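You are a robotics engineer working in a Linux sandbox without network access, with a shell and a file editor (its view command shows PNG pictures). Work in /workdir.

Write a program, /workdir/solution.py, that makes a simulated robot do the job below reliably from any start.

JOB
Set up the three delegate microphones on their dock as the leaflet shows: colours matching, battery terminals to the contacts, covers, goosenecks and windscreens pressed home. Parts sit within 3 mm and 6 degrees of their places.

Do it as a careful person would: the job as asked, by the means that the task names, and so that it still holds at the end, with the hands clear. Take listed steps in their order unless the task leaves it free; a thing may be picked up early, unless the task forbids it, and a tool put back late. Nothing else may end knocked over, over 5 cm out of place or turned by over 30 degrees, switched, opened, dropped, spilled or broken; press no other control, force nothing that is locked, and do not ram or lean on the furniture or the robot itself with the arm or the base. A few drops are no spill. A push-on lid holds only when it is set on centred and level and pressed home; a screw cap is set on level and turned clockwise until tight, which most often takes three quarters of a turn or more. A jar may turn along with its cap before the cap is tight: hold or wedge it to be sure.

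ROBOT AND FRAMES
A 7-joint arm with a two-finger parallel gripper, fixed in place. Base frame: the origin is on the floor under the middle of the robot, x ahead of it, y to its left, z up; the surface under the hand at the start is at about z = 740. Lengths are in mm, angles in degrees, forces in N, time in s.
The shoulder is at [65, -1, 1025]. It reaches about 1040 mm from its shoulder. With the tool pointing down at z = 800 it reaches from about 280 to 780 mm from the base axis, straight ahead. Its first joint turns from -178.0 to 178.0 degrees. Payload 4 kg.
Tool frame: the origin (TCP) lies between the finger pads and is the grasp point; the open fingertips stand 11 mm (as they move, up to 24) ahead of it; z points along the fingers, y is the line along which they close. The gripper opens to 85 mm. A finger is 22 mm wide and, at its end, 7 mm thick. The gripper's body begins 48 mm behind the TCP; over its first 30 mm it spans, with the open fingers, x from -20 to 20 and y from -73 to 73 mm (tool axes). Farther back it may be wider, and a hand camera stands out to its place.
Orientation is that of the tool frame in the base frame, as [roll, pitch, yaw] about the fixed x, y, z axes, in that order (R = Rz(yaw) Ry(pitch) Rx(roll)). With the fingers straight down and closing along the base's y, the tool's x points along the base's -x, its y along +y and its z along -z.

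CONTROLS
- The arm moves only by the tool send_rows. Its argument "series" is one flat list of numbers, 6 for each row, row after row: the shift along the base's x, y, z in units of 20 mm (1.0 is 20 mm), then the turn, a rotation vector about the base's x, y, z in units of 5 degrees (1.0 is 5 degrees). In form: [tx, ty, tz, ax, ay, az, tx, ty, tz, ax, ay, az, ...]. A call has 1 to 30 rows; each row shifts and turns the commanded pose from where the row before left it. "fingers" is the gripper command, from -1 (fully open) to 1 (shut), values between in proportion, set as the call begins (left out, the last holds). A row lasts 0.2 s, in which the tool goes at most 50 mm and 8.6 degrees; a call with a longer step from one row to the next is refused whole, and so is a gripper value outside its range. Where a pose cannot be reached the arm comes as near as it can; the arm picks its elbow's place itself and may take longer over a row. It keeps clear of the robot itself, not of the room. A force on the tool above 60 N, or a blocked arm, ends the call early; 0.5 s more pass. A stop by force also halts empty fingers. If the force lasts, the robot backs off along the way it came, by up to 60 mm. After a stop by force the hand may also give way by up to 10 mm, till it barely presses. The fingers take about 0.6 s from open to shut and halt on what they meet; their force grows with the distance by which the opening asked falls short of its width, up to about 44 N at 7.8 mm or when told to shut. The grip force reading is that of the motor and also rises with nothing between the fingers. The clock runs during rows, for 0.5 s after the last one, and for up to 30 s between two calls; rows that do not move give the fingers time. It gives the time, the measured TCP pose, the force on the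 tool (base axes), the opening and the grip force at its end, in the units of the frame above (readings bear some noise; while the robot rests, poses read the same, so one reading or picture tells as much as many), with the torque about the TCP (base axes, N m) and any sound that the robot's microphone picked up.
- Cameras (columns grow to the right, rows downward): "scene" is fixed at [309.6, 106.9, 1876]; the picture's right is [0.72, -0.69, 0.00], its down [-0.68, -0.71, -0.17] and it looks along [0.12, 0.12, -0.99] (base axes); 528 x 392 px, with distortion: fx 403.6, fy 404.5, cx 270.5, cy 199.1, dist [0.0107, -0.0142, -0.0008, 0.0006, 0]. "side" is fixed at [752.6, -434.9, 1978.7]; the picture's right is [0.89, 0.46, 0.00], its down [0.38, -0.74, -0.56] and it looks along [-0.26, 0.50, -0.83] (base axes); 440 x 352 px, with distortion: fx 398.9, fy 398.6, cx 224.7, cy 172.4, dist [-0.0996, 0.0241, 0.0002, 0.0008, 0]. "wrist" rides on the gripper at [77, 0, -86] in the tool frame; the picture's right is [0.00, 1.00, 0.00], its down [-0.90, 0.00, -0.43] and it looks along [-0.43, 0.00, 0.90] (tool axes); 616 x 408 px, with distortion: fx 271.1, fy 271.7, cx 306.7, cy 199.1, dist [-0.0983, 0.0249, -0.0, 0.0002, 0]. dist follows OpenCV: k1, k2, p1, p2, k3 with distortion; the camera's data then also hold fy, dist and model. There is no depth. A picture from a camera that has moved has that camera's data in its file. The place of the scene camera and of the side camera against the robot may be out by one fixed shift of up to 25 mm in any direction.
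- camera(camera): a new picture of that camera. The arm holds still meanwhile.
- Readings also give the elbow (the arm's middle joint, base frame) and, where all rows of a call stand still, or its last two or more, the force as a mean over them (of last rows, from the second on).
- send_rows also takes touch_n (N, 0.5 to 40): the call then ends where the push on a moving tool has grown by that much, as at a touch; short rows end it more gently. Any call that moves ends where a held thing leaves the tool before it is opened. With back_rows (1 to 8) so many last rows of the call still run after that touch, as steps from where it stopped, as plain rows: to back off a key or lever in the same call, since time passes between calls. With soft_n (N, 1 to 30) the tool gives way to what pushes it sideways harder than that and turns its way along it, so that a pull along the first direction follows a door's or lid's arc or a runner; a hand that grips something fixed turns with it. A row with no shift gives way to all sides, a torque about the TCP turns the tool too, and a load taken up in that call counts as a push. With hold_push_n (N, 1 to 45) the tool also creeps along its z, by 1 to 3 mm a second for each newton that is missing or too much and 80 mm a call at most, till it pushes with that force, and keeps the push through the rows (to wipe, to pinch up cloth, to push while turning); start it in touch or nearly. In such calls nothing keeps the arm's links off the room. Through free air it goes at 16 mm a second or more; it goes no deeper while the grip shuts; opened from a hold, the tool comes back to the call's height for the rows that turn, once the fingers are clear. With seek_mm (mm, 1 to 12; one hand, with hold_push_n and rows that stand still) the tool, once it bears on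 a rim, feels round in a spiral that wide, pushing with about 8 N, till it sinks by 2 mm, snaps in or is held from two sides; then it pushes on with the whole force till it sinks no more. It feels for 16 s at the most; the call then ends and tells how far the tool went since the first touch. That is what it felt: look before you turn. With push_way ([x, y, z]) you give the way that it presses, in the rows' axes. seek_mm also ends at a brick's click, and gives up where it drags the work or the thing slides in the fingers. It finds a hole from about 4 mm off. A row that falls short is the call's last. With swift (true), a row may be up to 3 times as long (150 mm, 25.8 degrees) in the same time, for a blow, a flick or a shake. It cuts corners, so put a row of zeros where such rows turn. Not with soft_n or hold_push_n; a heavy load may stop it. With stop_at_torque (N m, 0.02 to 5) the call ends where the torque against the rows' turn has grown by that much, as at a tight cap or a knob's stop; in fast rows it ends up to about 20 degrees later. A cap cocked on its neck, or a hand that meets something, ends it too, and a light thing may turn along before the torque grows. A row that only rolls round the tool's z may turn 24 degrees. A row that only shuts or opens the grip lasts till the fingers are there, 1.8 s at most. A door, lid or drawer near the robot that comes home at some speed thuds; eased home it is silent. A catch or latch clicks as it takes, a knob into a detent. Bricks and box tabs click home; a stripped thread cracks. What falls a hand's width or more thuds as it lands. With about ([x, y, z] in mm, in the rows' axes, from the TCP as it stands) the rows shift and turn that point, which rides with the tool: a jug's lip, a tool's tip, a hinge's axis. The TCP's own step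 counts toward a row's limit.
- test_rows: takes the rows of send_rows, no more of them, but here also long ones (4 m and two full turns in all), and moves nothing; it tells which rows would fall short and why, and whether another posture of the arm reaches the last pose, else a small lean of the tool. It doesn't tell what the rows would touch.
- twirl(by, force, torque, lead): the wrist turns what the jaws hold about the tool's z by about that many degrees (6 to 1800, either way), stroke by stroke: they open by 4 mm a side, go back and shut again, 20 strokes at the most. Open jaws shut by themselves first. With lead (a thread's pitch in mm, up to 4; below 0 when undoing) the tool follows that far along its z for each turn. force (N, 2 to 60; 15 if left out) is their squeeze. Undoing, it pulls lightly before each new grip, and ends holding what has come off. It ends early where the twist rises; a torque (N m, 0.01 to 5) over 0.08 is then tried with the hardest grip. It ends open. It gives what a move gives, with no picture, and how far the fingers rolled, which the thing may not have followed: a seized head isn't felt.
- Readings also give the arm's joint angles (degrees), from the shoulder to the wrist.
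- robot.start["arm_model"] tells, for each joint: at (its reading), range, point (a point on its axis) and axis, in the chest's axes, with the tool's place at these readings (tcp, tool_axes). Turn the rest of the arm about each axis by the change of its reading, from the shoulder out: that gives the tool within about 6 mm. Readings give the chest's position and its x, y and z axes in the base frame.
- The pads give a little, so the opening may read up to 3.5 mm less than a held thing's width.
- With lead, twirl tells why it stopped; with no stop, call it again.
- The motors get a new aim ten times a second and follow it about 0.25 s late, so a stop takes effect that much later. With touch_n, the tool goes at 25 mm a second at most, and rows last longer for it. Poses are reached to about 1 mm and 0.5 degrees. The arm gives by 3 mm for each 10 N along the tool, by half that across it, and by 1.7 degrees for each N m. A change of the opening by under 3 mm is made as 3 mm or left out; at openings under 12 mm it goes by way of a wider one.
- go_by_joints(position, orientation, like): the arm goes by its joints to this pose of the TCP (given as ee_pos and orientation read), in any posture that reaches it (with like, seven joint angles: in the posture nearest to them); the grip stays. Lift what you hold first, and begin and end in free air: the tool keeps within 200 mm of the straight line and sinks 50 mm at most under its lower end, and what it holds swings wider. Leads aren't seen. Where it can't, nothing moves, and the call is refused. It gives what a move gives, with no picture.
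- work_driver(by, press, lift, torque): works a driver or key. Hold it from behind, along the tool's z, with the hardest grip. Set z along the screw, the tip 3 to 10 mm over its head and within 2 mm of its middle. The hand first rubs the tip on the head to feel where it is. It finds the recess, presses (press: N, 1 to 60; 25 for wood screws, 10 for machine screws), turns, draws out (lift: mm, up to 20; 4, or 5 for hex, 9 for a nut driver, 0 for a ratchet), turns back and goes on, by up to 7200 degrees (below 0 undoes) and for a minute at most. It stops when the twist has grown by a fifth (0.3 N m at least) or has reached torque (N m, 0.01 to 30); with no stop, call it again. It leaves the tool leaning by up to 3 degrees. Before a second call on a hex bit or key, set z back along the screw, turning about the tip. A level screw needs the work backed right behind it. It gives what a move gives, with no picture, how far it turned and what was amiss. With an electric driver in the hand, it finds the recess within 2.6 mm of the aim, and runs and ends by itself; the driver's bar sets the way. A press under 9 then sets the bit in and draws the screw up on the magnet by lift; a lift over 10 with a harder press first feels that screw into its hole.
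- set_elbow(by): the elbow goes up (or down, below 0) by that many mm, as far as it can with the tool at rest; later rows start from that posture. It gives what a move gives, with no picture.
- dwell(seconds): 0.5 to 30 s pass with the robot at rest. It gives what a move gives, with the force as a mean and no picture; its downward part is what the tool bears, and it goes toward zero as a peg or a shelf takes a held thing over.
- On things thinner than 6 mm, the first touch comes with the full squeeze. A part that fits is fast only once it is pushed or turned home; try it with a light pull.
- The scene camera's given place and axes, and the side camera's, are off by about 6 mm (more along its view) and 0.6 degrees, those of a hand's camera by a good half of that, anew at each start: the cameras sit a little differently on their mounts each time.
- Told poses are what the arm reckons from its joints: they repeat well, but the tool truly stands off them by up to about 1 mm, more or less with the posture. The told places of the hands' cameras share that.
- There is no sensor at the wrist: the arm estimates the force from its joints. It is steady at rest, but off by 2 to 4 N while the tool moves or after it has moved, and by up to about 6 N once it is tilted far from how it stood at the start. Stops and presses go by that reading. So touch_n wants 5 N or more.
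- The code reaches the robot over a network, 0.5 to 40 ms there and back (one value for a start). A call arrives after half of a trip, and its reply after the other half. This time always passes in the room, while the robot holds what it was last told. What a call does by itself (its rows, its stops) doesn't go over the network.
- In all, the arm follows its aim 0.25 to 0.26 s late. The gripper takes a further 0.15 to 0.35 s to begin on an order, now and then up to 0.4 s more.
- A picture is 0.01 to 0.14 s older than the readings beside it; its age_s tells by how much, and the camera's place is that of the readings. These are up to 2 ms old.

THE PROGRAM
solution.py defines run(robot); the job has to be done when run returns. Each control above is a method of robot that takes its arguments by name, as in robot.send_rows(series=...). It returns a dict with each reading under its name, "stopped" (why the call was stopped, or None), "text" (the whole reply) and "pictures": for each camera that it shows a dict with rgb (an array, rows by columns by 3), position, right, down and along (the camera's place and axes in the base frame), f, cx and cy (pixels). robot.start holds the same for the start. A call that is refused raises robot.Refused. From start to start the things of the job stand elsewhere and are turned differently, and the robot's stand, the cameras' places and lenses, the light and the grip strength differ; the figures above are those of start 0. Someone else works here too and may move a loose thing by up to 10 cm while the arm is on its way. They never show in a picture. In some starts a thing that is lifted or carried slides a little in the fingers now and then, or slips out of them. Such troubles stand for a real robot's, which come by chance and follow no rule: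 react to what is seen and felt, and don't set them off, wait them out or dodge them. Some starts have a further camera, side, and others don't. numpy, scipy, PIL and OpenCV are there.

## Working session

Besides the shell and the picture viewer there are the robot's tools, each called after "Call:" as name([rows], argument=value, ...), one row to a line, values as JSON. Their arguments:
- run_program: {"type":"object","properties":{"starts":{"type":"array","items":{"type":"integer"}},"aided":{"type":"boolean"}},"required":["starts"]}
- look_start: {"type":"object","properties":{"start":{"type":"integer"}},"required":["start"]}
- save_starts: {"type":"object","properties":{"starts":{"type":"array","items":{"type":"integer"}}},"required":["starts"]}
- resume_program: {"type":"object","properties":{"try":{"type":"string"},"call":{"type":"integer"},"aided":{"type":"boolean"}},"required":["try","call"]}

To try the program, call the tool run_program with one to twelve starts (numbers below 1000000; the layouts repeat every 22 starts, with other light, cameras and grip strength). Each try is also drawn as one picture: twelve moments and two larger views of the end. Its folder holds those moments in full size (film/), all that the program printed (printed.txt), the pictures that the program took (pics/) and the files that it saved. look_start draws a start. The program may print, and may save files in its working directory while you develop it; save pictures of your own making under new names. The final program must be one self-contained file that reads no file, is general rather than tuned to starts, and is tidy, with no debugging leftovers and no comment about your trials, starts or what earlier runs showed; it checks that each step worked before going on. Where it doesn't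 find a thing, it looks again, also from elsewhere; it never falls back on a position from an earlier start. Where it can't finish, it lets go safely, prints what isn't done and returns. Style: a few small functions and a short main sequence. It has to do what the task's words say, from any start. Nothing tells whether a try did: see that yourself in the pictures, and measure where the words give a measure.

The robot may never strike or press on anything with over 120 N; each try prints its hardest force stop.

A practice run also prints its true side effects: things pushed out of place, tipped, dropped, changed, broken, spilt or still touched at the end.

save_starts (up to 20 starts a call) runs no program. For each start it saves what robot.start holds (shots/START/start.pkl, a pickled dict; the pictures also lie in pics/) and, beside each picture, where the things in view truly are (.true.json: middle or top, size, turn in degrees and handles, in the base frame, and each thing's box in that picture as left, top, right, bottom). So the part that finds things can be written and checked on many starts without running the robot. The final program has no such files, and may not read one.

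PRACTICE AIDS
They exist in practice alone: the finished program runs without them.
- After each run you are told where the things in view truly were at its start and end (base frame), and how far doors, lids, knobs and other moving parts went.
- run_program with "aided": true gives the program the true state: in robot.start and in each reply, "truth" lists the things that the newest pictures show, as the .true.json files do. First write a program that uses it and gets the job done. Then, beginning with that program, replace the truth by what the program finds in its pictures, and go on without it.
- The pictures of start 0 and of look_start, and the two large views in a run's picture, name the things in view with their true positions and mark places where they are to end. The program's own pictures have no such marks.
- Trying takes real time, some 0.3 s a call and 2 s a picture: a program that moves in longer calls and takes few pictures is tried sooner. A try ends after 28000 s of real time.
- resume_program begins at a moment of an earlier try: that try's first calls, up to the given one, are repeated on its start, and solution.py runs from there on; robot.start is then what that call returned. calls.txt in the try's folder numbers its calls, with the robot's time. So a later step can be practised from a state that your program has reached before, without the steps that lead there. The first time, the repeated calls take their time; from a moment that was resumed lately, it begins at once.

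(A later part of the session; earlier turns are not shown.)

View /workdir/runs/003_start5/pics/000_scene.png

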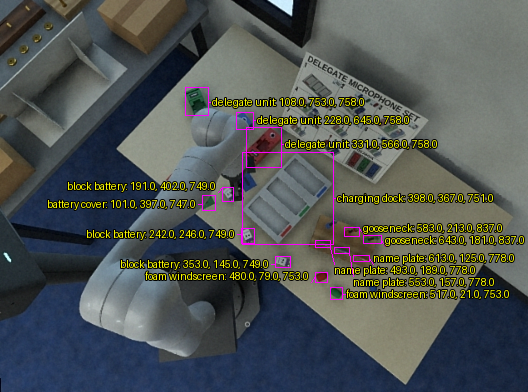

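View /workdir/shots/4/pics/000_wrist.png

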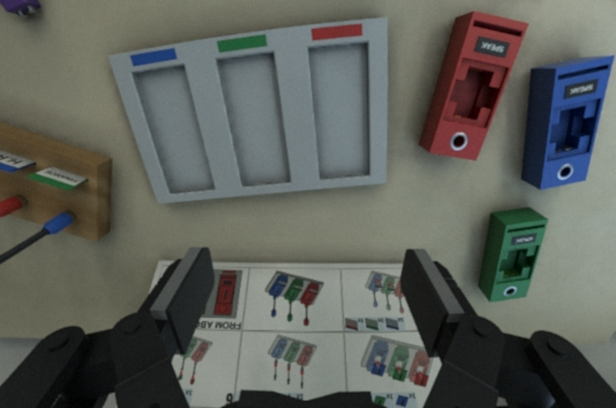

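```bash
cd /workdir; mkdir -p dev; cat > dev/base0.py <<'E'
import numpy as np, cv2, pickle, time
from scipy.spatial.transform import Rotation as Rot
def Rrpy(o): return Rot.from_euler('xyz', o, degrees=True).as_matrix()
def Rz(a): return Rot.from_euler('z', a, degrees=True).as_matrix()
def Ry(a): return Rot.from_euler('y', a, degrees=True).as_matrix()
def Rx(a): return Rot.from_euler('x', a, degrees=True).as_matrix()
def down(yaw, tilt=0):
    "tool down, camera (tool x) toward heading yaw; tilt>0 turns the camera's view toward straight down"
    return Rz(yaw) @ Rx(180) @ Ry(tilt)
CAM = np.array([77., 0, -86])
class Arm:
    def __init__(s, robot):
        s.r = robot; s.st = robot.start; s.n = 0; s.log = []
    @property
    def p(s): return np.array(s.st['ee_pos'])
    @property
    def R(s): return Rrpy(s.st['orientation'])
    def show(s, tag=''):
        st = s.st
        print(tag, 't', st['t'], 'p', st['ee_pos'], 'o', st['orientation'], 'F', st['force'], 'T', st['torque'], 'w', st['gripper_width'], st['finger_force'], 'q', st['joint angles'], 'stop', st['stopped'], st.get('sound'))
    def go(s, p, R=None, step=40, turn=8, pad=0, **kw):
        R = s.R if R is None else R
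        d = np.array(p, float) - s.p
        rv = Rot.from_matrix(R @ s.R.T).as_rotvec(degrees=True)
        n = int(max(1, np.ceil(np.linalg.norm(d) / step), np.ceil(np.linalg.norm(rv) / turn)))
        row = list(d / n / 20) + list(rv / n / 5)
        rows = [row] * n + [[0] * 6] * pad
        while rows:
            s.st = s.r.send_rows(series=[float(x) for r in rows[:30] for x in r], **kw); rows = rows[30:]
            if s.st['stopped']: break
        return s.st
    def joints(s, p, R, like=None):
        o = Rot.from_matrix(R).as_euler('xyz', degrees=True)
        kw = {} if like is None else dict(like=[float(x) for x in like])
        s.st = s.r.go_by_joints(position=[float(x) for x in p], orientation=[float(x) for x in o], **kw)
    def snap(s, tag, cam='wrist'):
        st = s.r.camera(camera=cam)
        d = dict(st['pictures'][cam]); d['st'] = {k: v for k, v in st.items() if k != 'pictures'}
        pickle.dump(d, open(f'{tag}.pkl', 'wb'))
        cv2.imwrite(f'{tag}.png', d['rgb'][..., ::-1])
        return d
    def view(s, target, dist, yaw, tilt):
        R = down(yaw, tilt); along = R @ np.array([-0.43, 0, 0.903])
        return np.array(target) - along * dist - R @ CAM, R
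E
cat > dev/e1.py <<'E'
def run(robot):
    a = Arm(robot); a.show('start')
    print(robot.start.keys())
    a.go([480, 100, 1010], down(180, 0)); a.show('m1'); print(a.st['text']); print(a.st.keys(), a.st['pictures'].keys())
    a.snap('x_scene', 'scene')
    a.go([560, 30, 980], down(180, -25)); a.show('m2'); a.snap('x_leaf0')
    a.go([640, 30, 960], down(180, -25)); a.show('m3'); a.snap('x_leaf1')
    a.go([480, 200, 1010], down(150, 0)); a.show('m4')
    a.go([480, 200, 1010], down(90, 0)); a.show('m5')
    a.go([480, 200, 1010], down(0, 0)); a.show('m6'); a.snap('x_m6')
    a.go([480, 0, 1010], down(0, 0)); a.show('m7'); a.snap('x_m7')
    a.go([480, -200, 1010], down(0, 0)); a.show('m8'); a.snap('x_m8')
E
cat dev/base0.py dev/e1.py > solution.py
```

```text
(no output)
```

Call:
run_program(starts=[2], aided=true)

```text
start 2: the program ran to its end; ended at 15 s after 14 calls; force stops 0; side effects: none; picture: runs/004_start2/film.png
truly, at the start (base frame, mm): charging dock middle [505.0, 51.0, 751.0], turned -90.0 degrees; delegate unit middle [539.0, 264.0, 758.0], turned 89.0 degrees; block battery middle [639.0, 95.0, 749.0], turned -16.0 degrees; name plate middle [473.0, -282.0, 778.0], turned -90.0 degrees; delegate unit middle [475.0, 487.0, 758.0], turned 22.0 degrees; block battery middle [377.0, -226.0, 749.0], turned 173.0 degrees; name plate middle [474.0, -146.0, 778.0], turned -90.0 degrees; delegate unit middle [542.0, 351.0, 758.0], turned -91.0 degrees; block battery middle [368.0, 221.0, 749.0], turned 136.0 degrees; name plate middle [473.0, -214.0, 778.0], turned -90.0 degrees; battery cover middle [370.0, 480.0, 747.0], turned -24.0 degrees; gooseneck middle [536.0, -215.0, 837.0], turned 0.0 degrees; foam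 windscreen middle [640.0, -393.0, 753.0], turned -61.0 degrees; battery cover middle [280.0, 189.0, 747.0], turned 30.0 degrees; gooseneck middle [536.0, -283.0, 837.0], turned 0.0 degrees; foam windscreen middle [291.0, 109.0, 753.0], turned 139.0 degrees
truly, at the end (base frame, mm): charging dock middle [505.0, 51.0, 751.0], turned -90.0 degrees; delegate unit middle [539.0, 264.0, 758.0], turned 89.0 degrees; block battery middle [639.0, 95.0, 749.0], turned -16.0 degrees; name plate middle [473.0, -282.0, 778.0], turned -90.0 degrees; delegate unit middle [475.0, 487.0, 758.0], turned 22.0 degrees; block battery middle [377.0, -226.0, 749.0], turned 173.0 degrees; name plate middle [474.0, -146.0, 778.0], turned -90.0 degrees; delegate unit middle [542.0, 351.0, 758.0], turned -91.0 degrees; block battery middle [368.0, 221.0, 749.0], turned 136.0 degrees; name plate middle [473.0, -214.0, 778.0], turned -90.0 degrees; battery cover middle [370.0, 480.0, 747.0], turned -24.0 degrees; gooseneck middle [536.0, -215.0, 837.0], turned 0.0 degrees; foam windscreen middle [640.0, -393.0, 753.0], turned -61.0 degrees; battery cover middle [280.0, 189.0, 747.0], turned 30.0 degrees; gooseneck middle [536.0, -283.0, 837.0], turned 0.0 degrees; foam windscreen middle [291.0, 109.0, 753.0], turned 139.0 degrees
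start t 0.0 p [514.6, 176.8, 1015.4] o [180.0, 0.1, -180.0] F [0.0, 0.0, 0.0] T [0.0, 0.0, 0.0] w 85.3 0.0 q [-2.5, 31.1, -40.1, 77.7, 19.9, 78.1, 142.4] stop None None
dict_keys(['stopped', 'text', 't', 'ee_pos', 'orientation', 'force', 'torque', 'gripper_width', 'finger_force', 'joint angles', 'elbow', 'chest position', 'chest axes', 'truth', 'pictures', 'arm_model'])
m1 t 1.1 p [479.1, 100.1, 1010.5] o [179.9, 0.3, -180.0] F [-0.6, 0.6, 0.8] T [-0.06, -0.04, -0.01] w 85.3 0.0 q [-15.6, 23.7, -41.9, 89.9, 16.4, 72.4, 151.2] stop None None
t: 1.1
ee_pos: [479.1, 100.1, 1010.5]
orientation: [179.9, 0.3, -180.0]
force: [-0.6, 0.6, 0.8]
torque: [-0.06, -0.04, -0.01]
gripper_width: 85.3
finger_force: 0.0
joint angles: [-15.6, 23.7, -41.9, 89.9, 16.4, 72.4, 151.2]
elbow: [217.0, -51.0, 1412.0]
joints allow a turn about the tool's z of: [360.0, -70.0]
chest position: [-0.1, 0.1, 1024.9]
chest axes: [[1.0, 0.0, 0.0], [0.0, 1.0, 0.0], [0.0, 0.0, 1.0]]
dict_keys(['stopped', 'text', 't', 'ee_pos', 'orientation', 'force', 'torque', 'gripper_width', 'finger_force', 'joint angles', 'elbow', "joints allow a turn about the tool's z of", 'chest position', 'chest axes', 'truth', 'pictures']) dict_keys([])
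m2 t 2.5 p [561.1, 30.4, 980.4] o [179.9, 24.8, 179.8] F [-0.9, 1.6, -0.7] T [-0.36, -0.15, -0.07] w 85.3 0.1 q [-24.7, 19.0, -37.7, 106.8, 26.6, 35.7, 152.1] stop None None
m3 t 3.9 p [640.2, 29.8, 959.0] o [-179.9, 25.0, -179.6] F [-1.1, -0.2, 0.4] T [0.0, -0.1, 0.18] w 85.3 0.0 q [-18.8, 29.9, -33.7, 94.9, 32.4, 38.0, 150.6] stop None None
m4 t 5.7 p [479.6, 199.7, 1010.9] o [-179.7, 0.0, 149.4] F [0.4, -0.2, -0.7] T [0.16, -0.06, -0.01] w 85.3 0.1 q [4.5, 26.7, -32.7, 82.9, 14.7, 74.9, 111.1] stop None None
m5 t 7.8 p [479.2, 200.2, 1009.6] o [180.0, -0.1, 90.2] F [0.3, 0.9, 1.1] T [-0.15, -0.09, 0.1] w 85.3 0.0 q [12.5, 24.4, -19.4, 83.8, 8.2, 73.2, 57.5] stop None None
m6 t 10.8 p [480.6, 200.0, 1009.4] o [-179.8, 0.1, 0.0] F [-0.4, 1.5, -0.1] T [-0.35, -0.01, 0.05] w 85.3 0.1 q [24.9, 23.2, -0.3, 84.0, -0.1, 72.9, -25.2] stop None None
m7 t 13.3 p [480.5, 1.1, 1010.4] o [179.9, 0.0, 0.2] F [-1.5, 0.3, -0.2] T [-0.16, -0.24, 0.06] w 85.3 0.0 q [3.5, 17.2, 4.7, 92.7, -1.4, 70.2, 1.6] stop None None
m8 t 15.1 p [479.2, -200.7, 1009.2] o [-179.9, 0.1, 0.1] F [-0.7, 0.6, 0.0] T [-0.1, -0.04, 0.17] w 85.3 0.0 q [-18.9, 23.1, 10.2, 84.4, -4.2, 73.1, 29.7] stop None None
```

```bash
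cd /workdir; ls -R runs/004_start2 | head -60; cat runs/004_start2/calls.txt; cd runs/004_start2; python3 -c "
import cv2,numpy as np,glob
f=lambda n:cv2.imread(glob.glob('**/'+n+'.png',recursive=True)[0])
cv2.imwrite('/workdir/v/a.png',np.vstack([cv2.resize(f(n),None,fx=2.3,fy=2.3,interpolation=cv2.INTER_CUBIC) for n in ['x_leaf0','x_leaf1']]))
cv2.imwrite('/workdir/v/b.png',np.vstack([cv2.resize(f(n),None,fx=2,fy=2,interpolation=cv2.INTER_CUBIC) for n in ['x_m6','x_m8']]))
"
```

```text
runs/004_start2:
calls.txt
film
film.png
pics
printed.txt
solution.py
x_leaf0.pkl
x_leaf0.png
x_leaf1.pkl
x_leaf1.png
x_m6.pkl
x_m6.png
x_m7.pkl
x_m7.png
x_m8.pkl
x_m8.png
x_scene.pkl
x_scene.png

runs/004_start2/film:
00_0s.png
01_0s.png
02_1s.png
03_1s.png
04_1s.png
05_8s.png
06_8s.png
07_13s.png
08_13s.png
09_13s.png
10_15s.png
11_15s.png

runs/004_start2/pics:
000_scene.json
000_scene.png
000_side.json
000_side.png
000_wrist.json
000_wrist.png
002_scene.json
002_scene.png
004_wrist.json
004_wrist.png
006_wrist.json
006_wrist.png
011_wrist.json
011_wrist.png
014_wrist.json
014_wrist.png
016_wrist.json
016_wrist.png
1 1.1 s send_rows
2 1.2 s camera
3 2.5 s send_rows
4 2.6 s camera
5 3.9 s send_rows
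6 3.9 s camera
7 5.7 s send_rows
8 7.8 s send_rows
9 10.8 s send_rows
10 10.8 s camera
11 13.3 s send_rows
12 13.4 s camera
13 15.1 s send_rows
14 15.2 s camera
```

View /workdir/v/a.png

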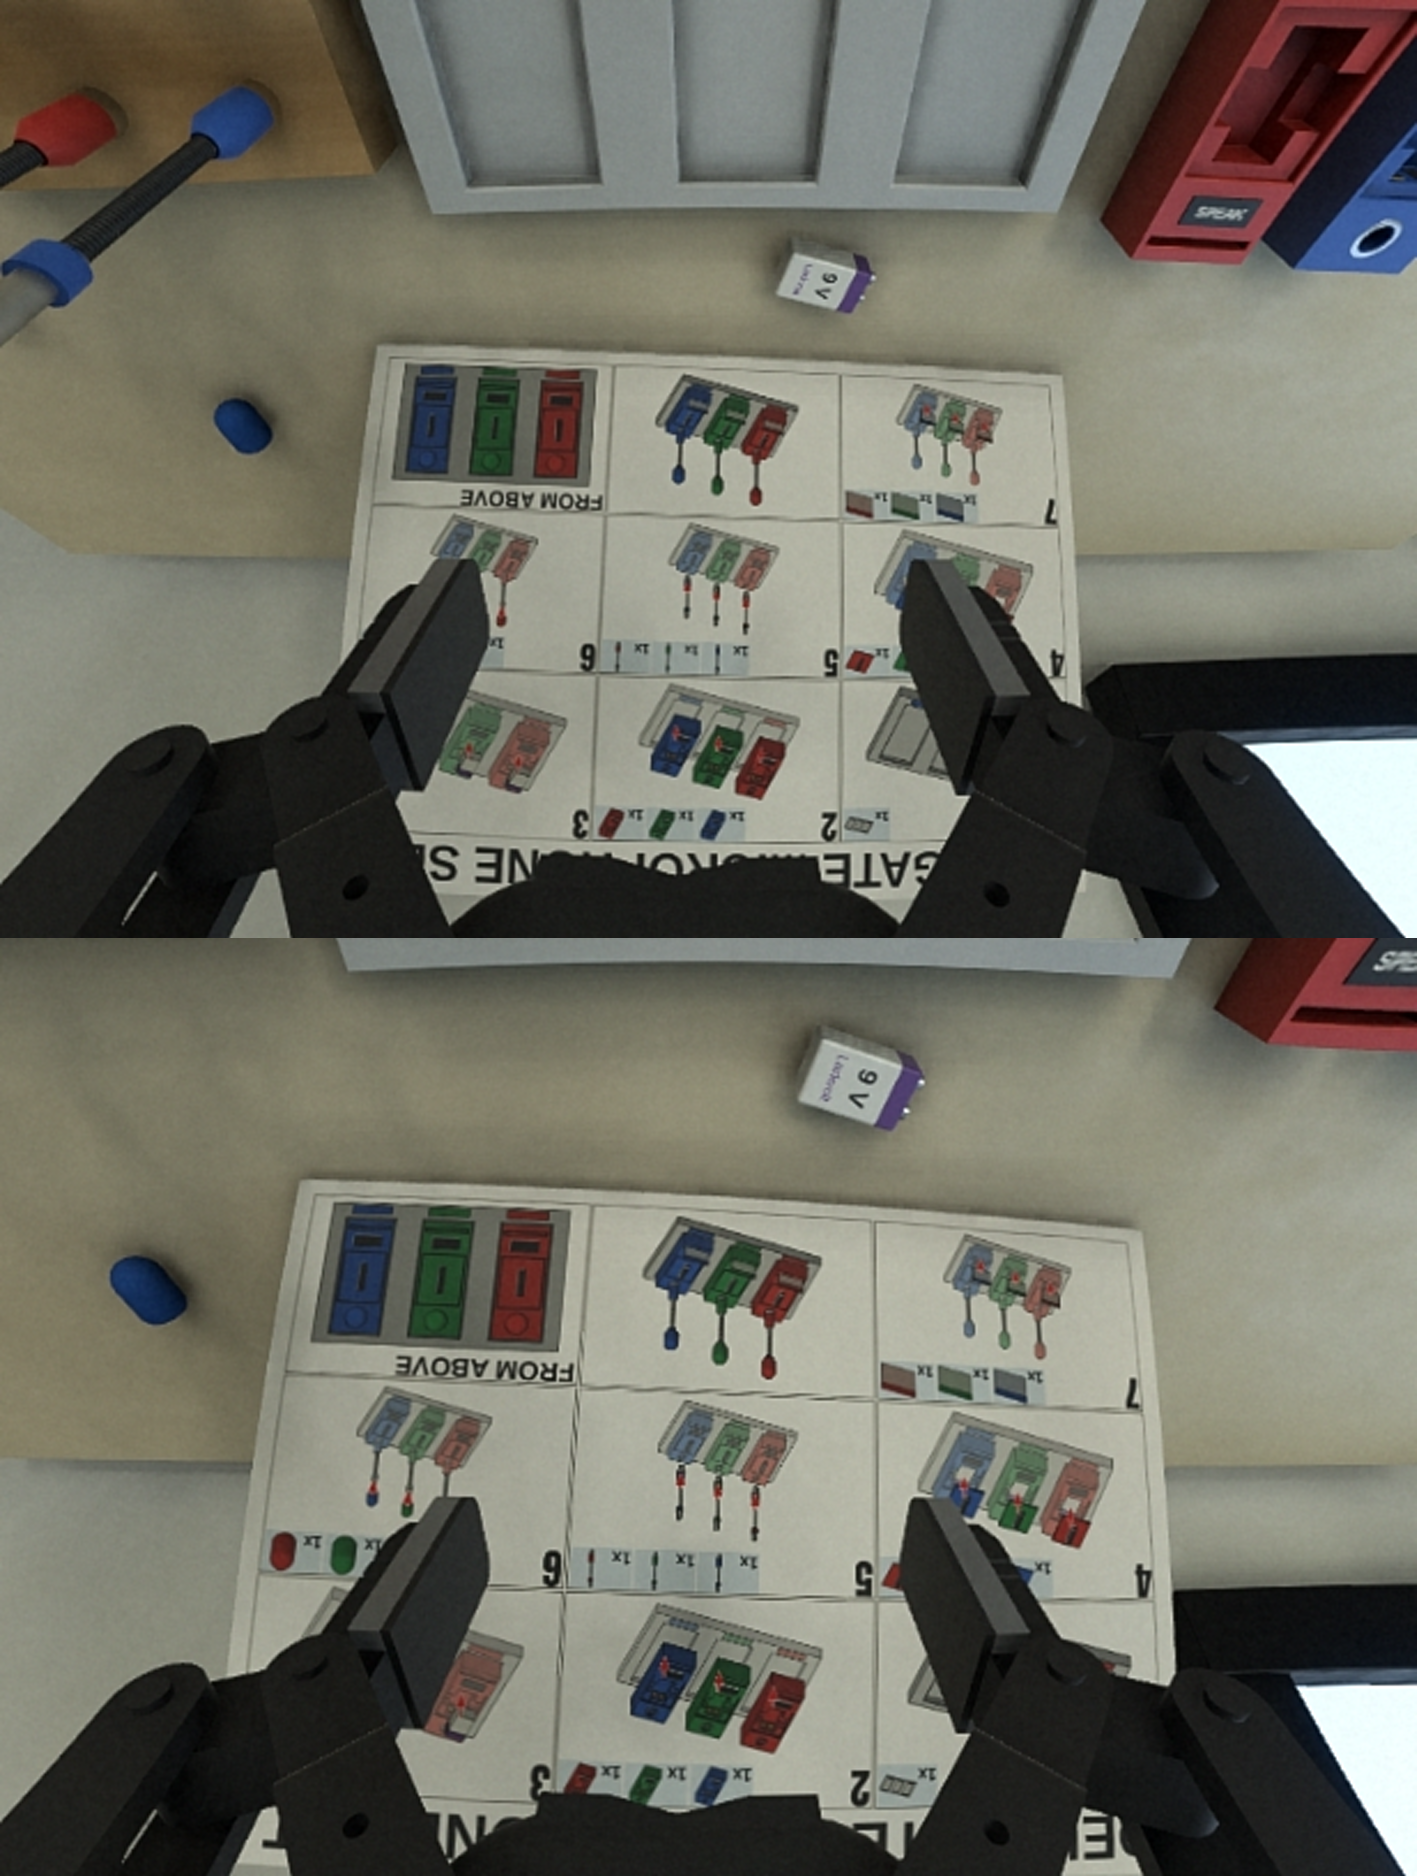

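View /workdir/v/b.png

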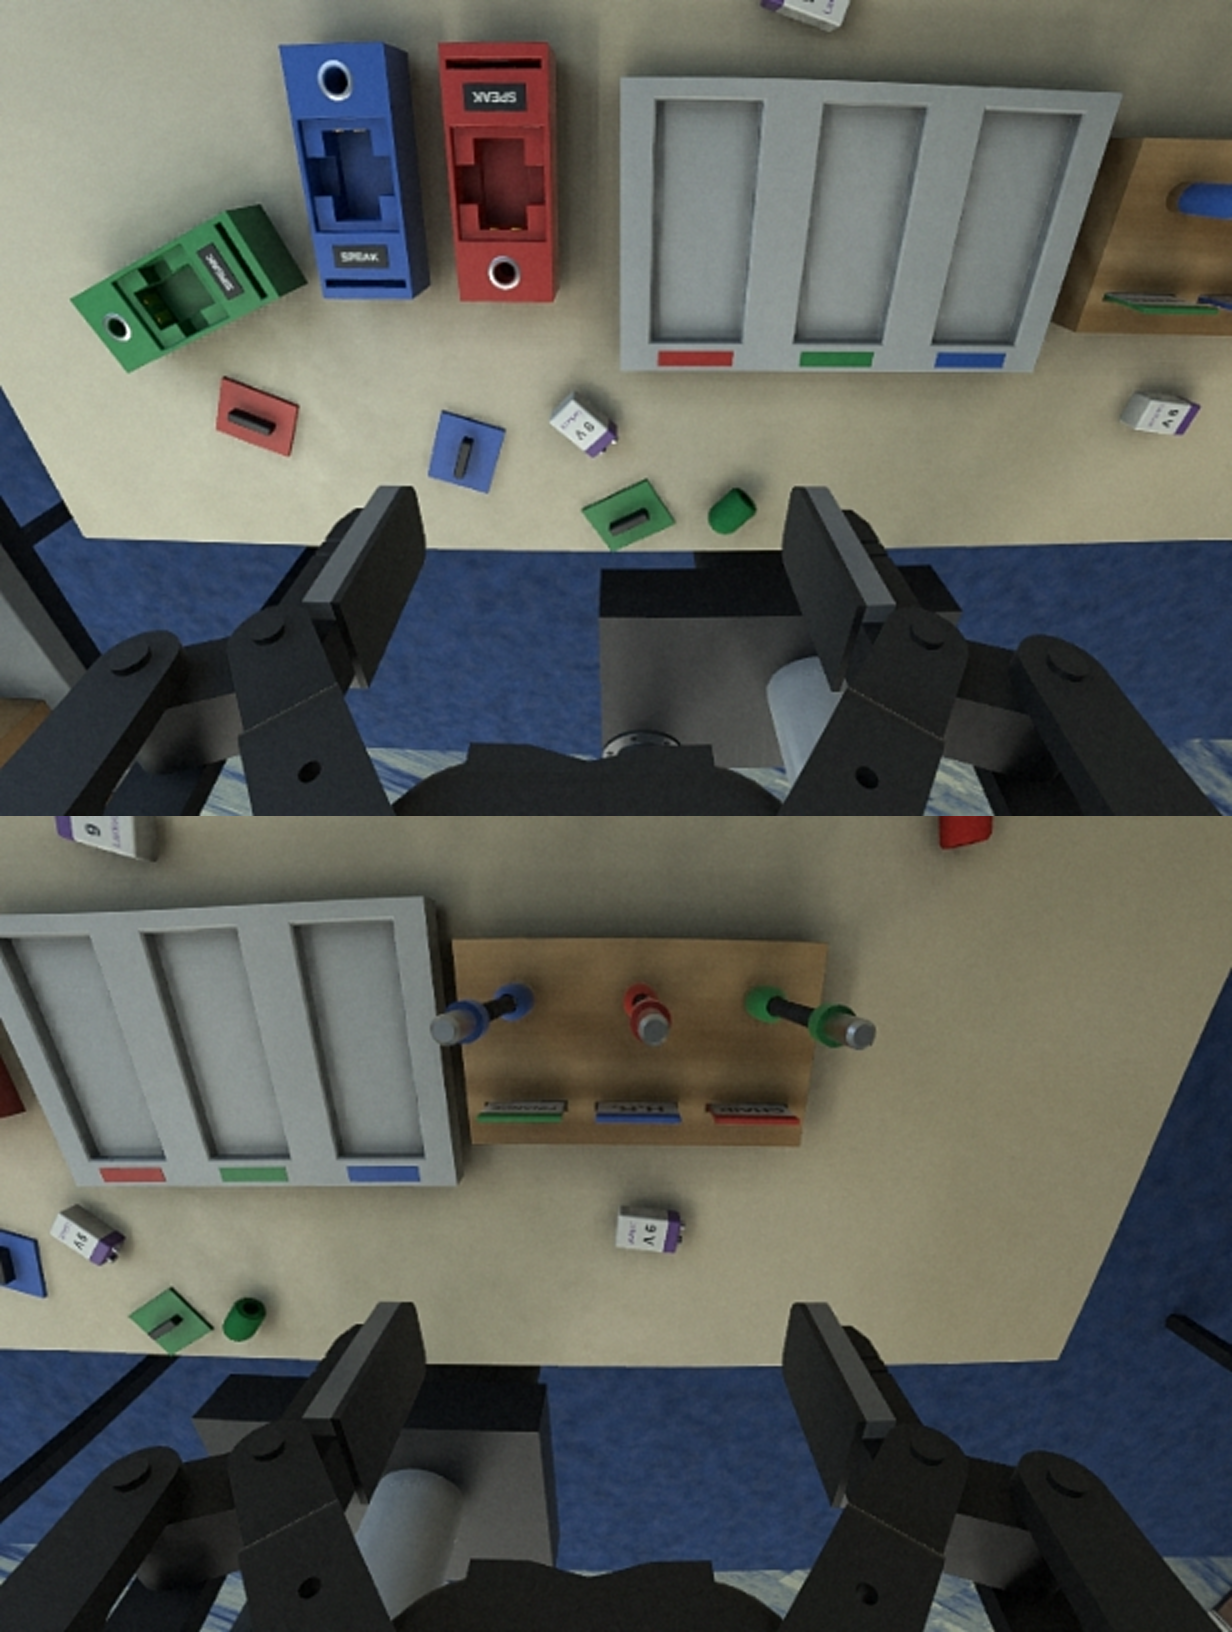

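View /workdir/runs/004_start2/film.png

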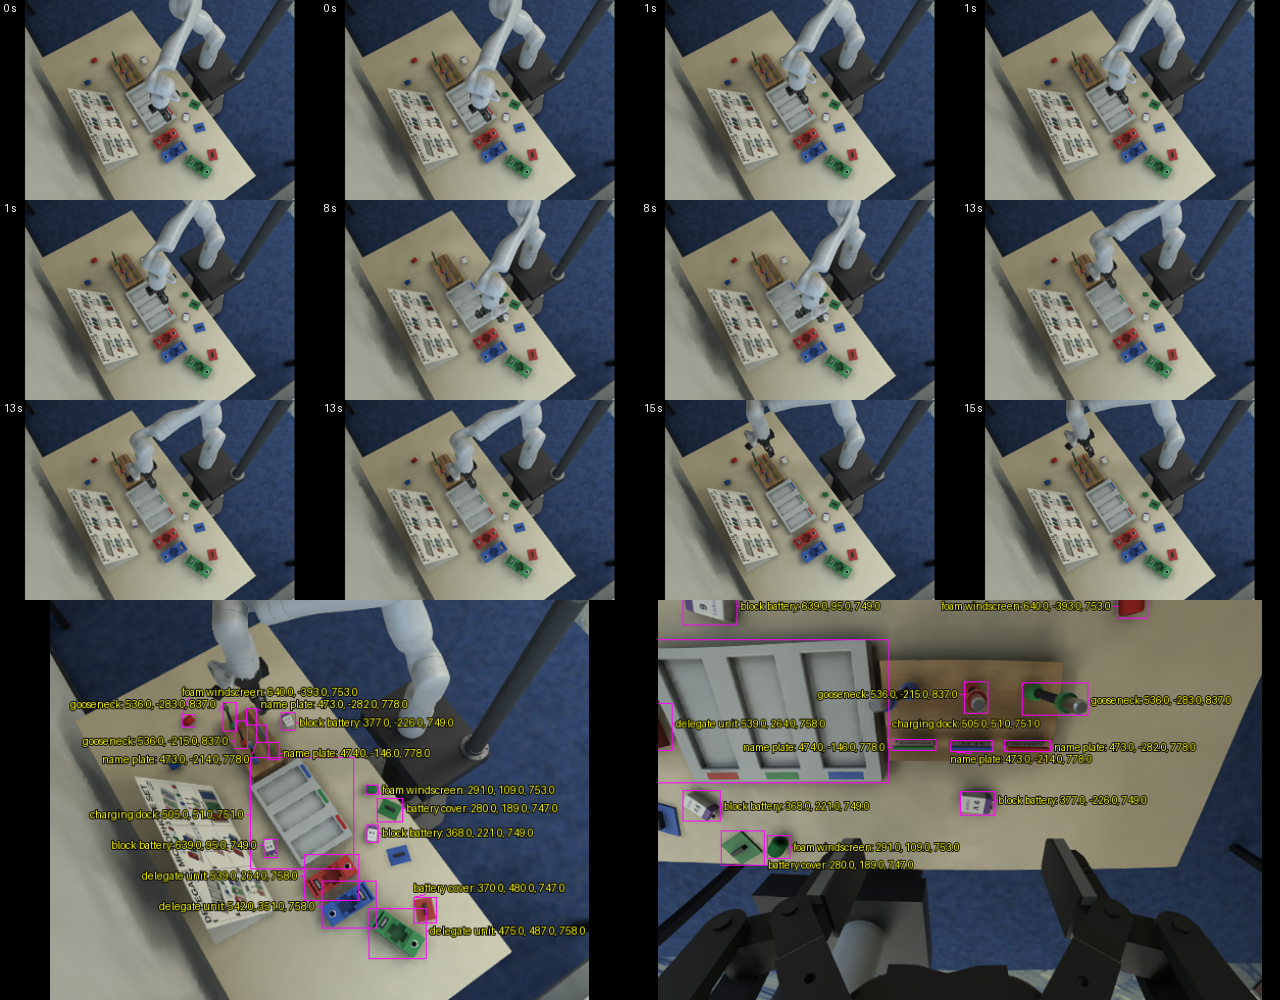

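```bash
cd /workdir; cat > dev/e2.py <<'E'
def run(robot):
    a = Arm(robot); a.show('start')
    def at(tag, target, dist, yaw, tilt, hop=None):
        p, R = a.view(target, dist, yaw, tilt)
        if hop:
            a.go([*a.p[:2], hop]); a.go([*p[:2], hop], R)
        a.go(p, R); a.go(p, R, pad=2); a.show(tag); a.snap('x_' + tag)
    a.go([480, 100, 1010], down(120, 0))
    at('dock0', [505, 51, 763], 260, 120, 15)
    at('dock1', [505, 51, 763], 260, 60, 10)
    at('dock2', [505, 51, 763], 260, 0, 20)
    at('dock3', [505, 51, 763], 300, -60, 0)
    at('dock4', [505, 51, 763], 300, -120, 10)
    at('dock5', [505, 51, 763], 170, -90, 20)
    at('dock6', [505, 51, 763], 170, 0, 20)
    at('unit0', [542, 351, 776], 150, 0, 25, 900)
    at('unit1', [542, 351, 776], 150, 0, -15)
    at('unit2', [542, 351, 776], 150, 90, 0)
    at('unit3', [542, 351, 776], 150, 90, -25)
    at('unit4', [542, 351, 776], 150, 170, -10)
    at('unit5', [539, 264, 776], 150, 90, 25)
    at('unit6', [539, 264, 776], 150, 0, -15)
    at('cover0', [370, 480, 745], 150, 0, 10, 900)
    at('cover1', [370, 480, 745], 170, 66, -30, 900)
    at('bat0', [368, 221, 757], 140, 0, 20, 900)
    at('bat1', [368, 221, 750], 170, -90, -30, 900)
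    at('foam0', [291, 109, 753], 145, 0, 10, 900)
    at('foam1', [291, 109, 753], 170, -41, -35, 900)
    at('foam2', [291, 109, 753], 170, 49, -30, 900)
    at('rack0', [505, -214, 780], 290, 0, 20, 1000)
    at('rack1', [505, -214, 830], 260, -90, -25, 1000)
    at('rack2', [505, -214, 830], 260, -20, -25, 1020)
    at('rack3', [473, -214, 780], 180, -170, -15, 1020)
    at('rack4', [520, -214, 850], 280, -170, -35, 1020)
    a.go([*a.p[:2], 1020])
E
cat dev/base0.py dev/e2.py > solution.py
```

```text
(no output)
```

Call:
run_program(starts=[2])

```text
start 2: the program ran to its end; ended at 135 s after 106 calls; force stops 0; side effects: none; picture: runs/005_start2/film.png
truly, at the start (base frame, mm): charging dock middle [505.0, 51.0, 751.0], turned -90.0 degrees; delegate unit middle [539.0, 264.0, 758.0], turned 89.0 degrees; block battery middle [639.0, 95.0, 749.0], turned -16.0 degrees; name plate middle [473.0, -282.0, 778.0], turned -90.0 degrees; delegate unit middle [475.0, 487.0, 758.0], turned 22.0 degrees; block battery middle [377.0, -226.0, 749.0], turned 173.0 degrees; name plate middle [474.0, -146.0, 778.0], turned -90.0 degrees; delegate unit middle [542.0, 351.0, 758.0], turned -91.0 degrees; block battery middle [368.0, 221.0, 749.0], turned 136.0 degrees; name plate middle [473.0, -214.0, 778.0], turned -90.0 degrees; battery cover middle [370.0, 480.0, 747.0], turned -24.0 degrees; gooseneck middle [536.0, -215.0, 837.0], turned 0.0 degrees; foam windscreen middle [640.0, -393.0, 753.0], turned -61.0 degrees; battery cover middle [280.0, 189.0, 747.0], turned 30.0 degrees; gooseneck middle [536.0, -283.0, 837.0], turned 0.0 degrees; foam windscreen middle [291.0, 109.0, 753.0], turned 139.0 degrees
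truly, at the end (base frame, mm): charging dock middle [505.0, 51.0, 751.0], turned -90.0 degrees; delegate unit middle [539.0, 264.0, 758.0], turned 89.0 degrees; block battery middle [639.0, 95.0, 749.0], turned -16.0 degrees; name plate middle [473.0, -282.0, 778.0], turned -90.0 degrees; delegate unit middle [475.0, 487.0, 758.0], turned 22.0 degrees; block battery middle [377.0, -226.0, 749.0], turned 173.0 degrees; name plate middle [474.0, -146.0, 778.0], turned -90.0 degrees; delegate unit middle [542.0, 351.0, 758.0], turned -91.0 degrees; block battery middle [368.0, 221.0, 749.0], turned 136.0 degrees; name plate middle [473.0, -214.0, 778.0], turned -90.0 degrees; battery cover middle [370.0, 480.0, 747.0], turned -24.0 degrees; gooseneck middle [536.0, -215.0, 837.0], turned 0.0 degrees; foam windscreen middle [640.0, -393.0, 753.0], turned -61.0 degrees; battery cover middle [280.0, 189.0, 747.0], turned 30.0 degrees; gooseneck middle [536.0, -283.0, 837.0], turned 0.0 degrees; foam windscreen middle [291.0, 109.0, 753.0], turned 139.0 degrees
, 59.4, 99.7] stop None None
unit5 t 47.3 p [539.3, 231.5, 815.4] o [180.0, -25.1, 90.1] F [-0.6, 2.0, -0.5] T [-0.45, -0.08, -0.06] w 85.3 0.0 q [-13.6, 51.3, -42.6, 95.6, 13.2, 35.6, 65.4] stop None None
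unit6 t 51.7 p [540.2, 263.5, 827.3] o [-179.7, 15.0, 0.1] F [-1.3, 0.0, -0.3] T [-0.09, -0.15, 0.06] w 85.3 0.2 q [23.2, 54.2, -3.9, 63.6, -3.7, 75.8, -24.4] stop None None
cover0 t 60.1 p [348.7, 479.7, 791.0] o [-180.0, -9.9, -0.4] F [-1.6, 1.0, 0.9] T [-0.21, -0.15, -0.04] w 85.3 0.2 q [66.1, 46.8, 4.1, 86.8, 8.8, 42.4, -70.2] stop None None
cover1 t 66.9 p [375.9, 501.5, 866.1] o [177.1, 24.5, 57.1] F [-1.8, -1.0, 0.6] T [0.16, -0.19, 0.14] w 85.3 0.1 q [58.9, 75.2, 1.0, 12.1, 1.6, 117.2, -0.3] stop None None
bat0 t 73.3 p [337.9, 220.9, 789.7] o [179.7, -20.1, 0.2] F [-0.2, 0.6, -0.6] T [-0.12, -0.09, 0.06] w 85.3 0.1 q [74.1, 32.7, 29.6, 137.9, 7.5, 0.0, -57.7] stop None None
bat1 t 80.7 p [367.8, 190.7, 810.1] o [179.9, 29.9, -90.5] F [-0.4, 0.8, 0.6] T [-0.34, -0.18, -0.03] w 85.3 0.0 q [27.2, 34.1, 27.8, 132.9, -77.0, 46.6, -24.1] stop None None
foam0 t 91.4 p [269.3, 109.7, 854.2] o [179.8, -9.5, 0.1] F [0.4, 1.1, 1.3] T [-0.08, 0.06, 0.13] w 85.3 0.1 q [-26.3, 35.1, -86.4, 144.9, 64.8, 49.1, -109.5] stop None None
foam1 t 97.7 p [318.2, 85.4, 810.3] o [-180.0, 35.0, -40.8] F [-1.5, 1.0, 0.4] T [-0.41, -0.33, -0.03] w 85.3 0.1 q [-47.0, 70.3, -75.0, 115.3, 39.6, 64.6, -88.6] stop None None
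foam2 t 104.3 p [311.8, 131.4, 813.6] o [179.9, 30.1, 48.8] F [-2.6, -0.1, -0.8] T [-0.22, -0.16, 0.19] w 85.3 0.0 q [-5.8, 70.4, -76.7, 107.4, 52.6, 93.1, -45.0] stop None None
rack0 t 111.3 p [489.0, -213.6, 960.8] o [-180.0, -20.2, 0.2] F [0.7, 0.3, 0.2] T [0.05, 0.03, 0.18] w 85.3 0.1 q [-82.2, 54.1, -94.0, 104.9, 62.5, 65.9, -24.1] stop None None
rack1 t 117.3 p [504.7, -308.3, 950.0] o [-179.9, 24.8, -90.1] F [-0.3, 1.9, 0.2] T [-0.4, -0.3, 0.06] w 85.3 0.0 q [-65.8, 63.3, -68.9, 52.5, 32.6, 98.4, -74.0] stop None None
rack2 t 121.7 p [540.1, -284.6, 1011.1] o [-178.7, 23.7, -62.0] F [-1.8, 2.2, -0.7] T [-0.48, -0.36, 0.02] w 85.3 0.0 q [-39.4, 57.5, -12.5, 25.4, -3.0, 117.5, -32.4] stop None None
rack3 t 128.5 p [453.6, -218.4, 854.2] o [-179.9, 15.0, -169.9] F [-1.3, 1.4, -1.3] T [-0.3, -0.28, -0.03] w 85.3 0.0 q [-35.1, 27.4, 2.0, 113.8, -23.5, 30.5, -113.7] stop None None
rack4 t 133.5 p [390.8, -237.1, 961.7] o [-179.9, 34.9, -169.6] F [0.3, 1.1, 0.5] T [-0.17, 0.11, 0.04] w 85.3 0.0 q [-61.3, 12.0, -1.6, 122.7, -49.9, 44.0, -73.3] stop None None
```

```bash
cd /workdir; cat runs/005_start2/printed.txt | cut -c1-250 | head -14; cat > dev/mont.py <<'E'
import sys,cv2,numpy as np
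# usage: mont.py dir scale cols name1 name2 ... -> v/a.png
d,sc,cols=sys.argv[1],float(sys.argv[2]),int(sys.argv[3])
out='v/a.png'
names=sys.argv[4:]
if names[0].startswith('-o'): out=f'v/{names[0][2:]}.png'; names=names[1:]
ims=[]
for n in names:
    crop=None
    if ':' in n: n,c=n.split(':'); crop=[int(x) for x in c.split(',')]
    im=cv2.imread(f'{d}/{n}.png')
    if crop: im=im[crop[1]:crop[3],crop[0]:crop[2]]
    im=cv2.resize(im,None,fx=sc,fy=sc,interpolation=cv2.INTER_CUBIC)
    cv2.putText(im,n,(5,15),0,0.55,(0,255,255),1)
    ims.append(im)
h=max(i.shape[0] for i in ims); w=max(i.shape[1] for i in ims)
ims=[cv2.copyMakeBorder(i,0,h-i.shape[0],0,w-i.shape[1],0) for i in ims]
while len(ims)%cols: ims.append(np.zeros_like(ims[0]))
cv2.imwrite(out,np.vstack([np.hstack(ims[i:i+cols]) for i in range(0,len(ims),cols)]))
E
R=runs/005_start2; python3 dev/mont.py $R 2 2 -oa x_unit{0,1,2,3,4,6}:120,30,500,300;  python3 dev/mont.py $R 2.5 3 -ob x_{cover0,cover1,bat0,bat1,foam0,foam1,foam2}:210,120,410,280; python3 dev/mont.py $R 1.3 2 -oc x_rack{0,1,2,3,4} x_dock5
```

```text
start t 0.0 p [514.6, 176.8, 1015.4] o [180.0, 0.1, -180.0] F [0.0, 0.0, 0.0] T [0.0, 0.0, 0.0] w 85.3 0.0 q [-2.5, 31.1, -40.1, 77.7, 19.9, 78.1, 142.4] stop None None
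dock0 t 4.4 p [507.2, 46.5, 915.4] o [-179.7, -14.7, 119.9] F [-0.8, 0.9, 1.1] T [-0.31, -0.21, 0.09] w 85.3 0.0 q [-19.8, 35.0, -27.6, 89.5, 2.5, 65.4, 114.4] stop None None
dock1 t 7.8 p [509.4, 58.9, 914.9] o [179.8, -9.7, 59.8] F [-0.4, -0.2, -1.2] T [0.07, -0.23, 0.07] w 85.3 0.1 q [-6.7, 24.7, -11.7, 102.6, -4.2, 47.6, 58.8] stop None None
dock2 t 11.1 p [487.4, 50.8, 914.9] o [180.0, -19.9, 0.3] F [1.0, 0.3, 0.6] T [-0.07, 0.22, 0.03] w 85.3 0.0 q [19.6, 14.7, 13.4, 121.5, -2.3, 24.4, -5.1] stop None None
dock3 t 14.4 p [531.1, 6.0, 947.6] o [-179.8, 0.0, -59.6] F [-0.3, 0.7, 0.2] T [-0.27, -0.06, 0.11] w 85.3 0.2 q [18.7, 28.1, 27.6, 91.0, -14.2, 64.2, -47.4] stop None None
dock4 t 17.8 p [494.9, 34.2, 953.1] o [-179.8, -10.2, -120.1] F [0.1, 0.6, 0.1] T [-0.14, -0.01, 0.09] w 85.3 0.0 q [39.1, 31.3, 45.7, 91.6, -13.5, 70.6, -112.1] stop None None
dock5 t 20.3 p [505.0, 77.5, 825.6] o [-179.9, -20.2, -90.0] F [-0.5, -1.4, -0.3] T [0.16, -0.09, 0.03] w 85.3 0.0 q [45.8, 44.0, 37.5, 98.8, -7.3, 49.7, -100.7] stop None None
dock6 t 24.4 p [478.5, 51.3, 824.9] o [179.9, -20.1, 0.0] F [1.1, 1.5, 0.0] T [-0.18, 0.02, -0.09] w 85.3 0.0 q [11.1, 26.3, 2.6, 129.3, 23.7, 5.0, -32.3] stop None None
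unit0 t 29.8 p [508.8, 351.2, 814.7] o [-179.6, -24.6, 0.0] F [0.7, -0.1, 0.4] T [-0.03, 0.13, 0.1] w 85.3 0.0 q [50.8, 41.1, 5.3, 100.3, 34.6, 25.3, -77.0] stop None None
unit1 t 32.7 p [542.6, 350.1, 826.7] o [-179.9, 15.3, -0.2] F [-0.9, 0.5, -1.3] T [-0.29, -0.11, 0.03] w 85.3 0.0 q [27.1, 61.7, -13.1, 48.3, 2.7, 83.4, -35.5] stop None None
unit2 t 36.8 p [542.2, 338.3, 824.9] o [179.9, 0.2, 89.9] F [-1.8, 1.2, -0.7] T [-0.24, -0.3, 0.13] w 85.3 0.0 q [21.2, 53.2, -28.6, 70.9, 25.9, 62.1, 37.8] stop None None
unit3 t 39.5 p [542.4, 360.0, 827.1] o [-179.9, 24.9, 90.4] F [-0.3, 0.2, -0.5] T [-0.22, 0.14, 0.01] w 85.3 0.0 q [40.3, 67.6, -18.2, 39.1, 32.5, 95.0, 37.0] stop None None
unit4 t 43.4 p [545.3, 349.5, 826.0] o [-179.9, 9.9, 170.1] F [-0.1, 1.0, -0.6] T [-0.22, -0.13, -0.02] w 85.3 0.0 q [19.5, 53.6, -39.7, 77.7, 47.0, 59.4, 99.7] stop None None
unit5 t 47.3 p [539.3, 231.5, 815.4] o [180.0, -25.1, 90.1] F [-0.6, 2.0, -0.5] T [-0.45, -0.08, -0.06] w 85.3 0.0 q [-13.6, 51.3, -42.6, 95.6, 13.2, 35.6, 65.4] stop None None
```

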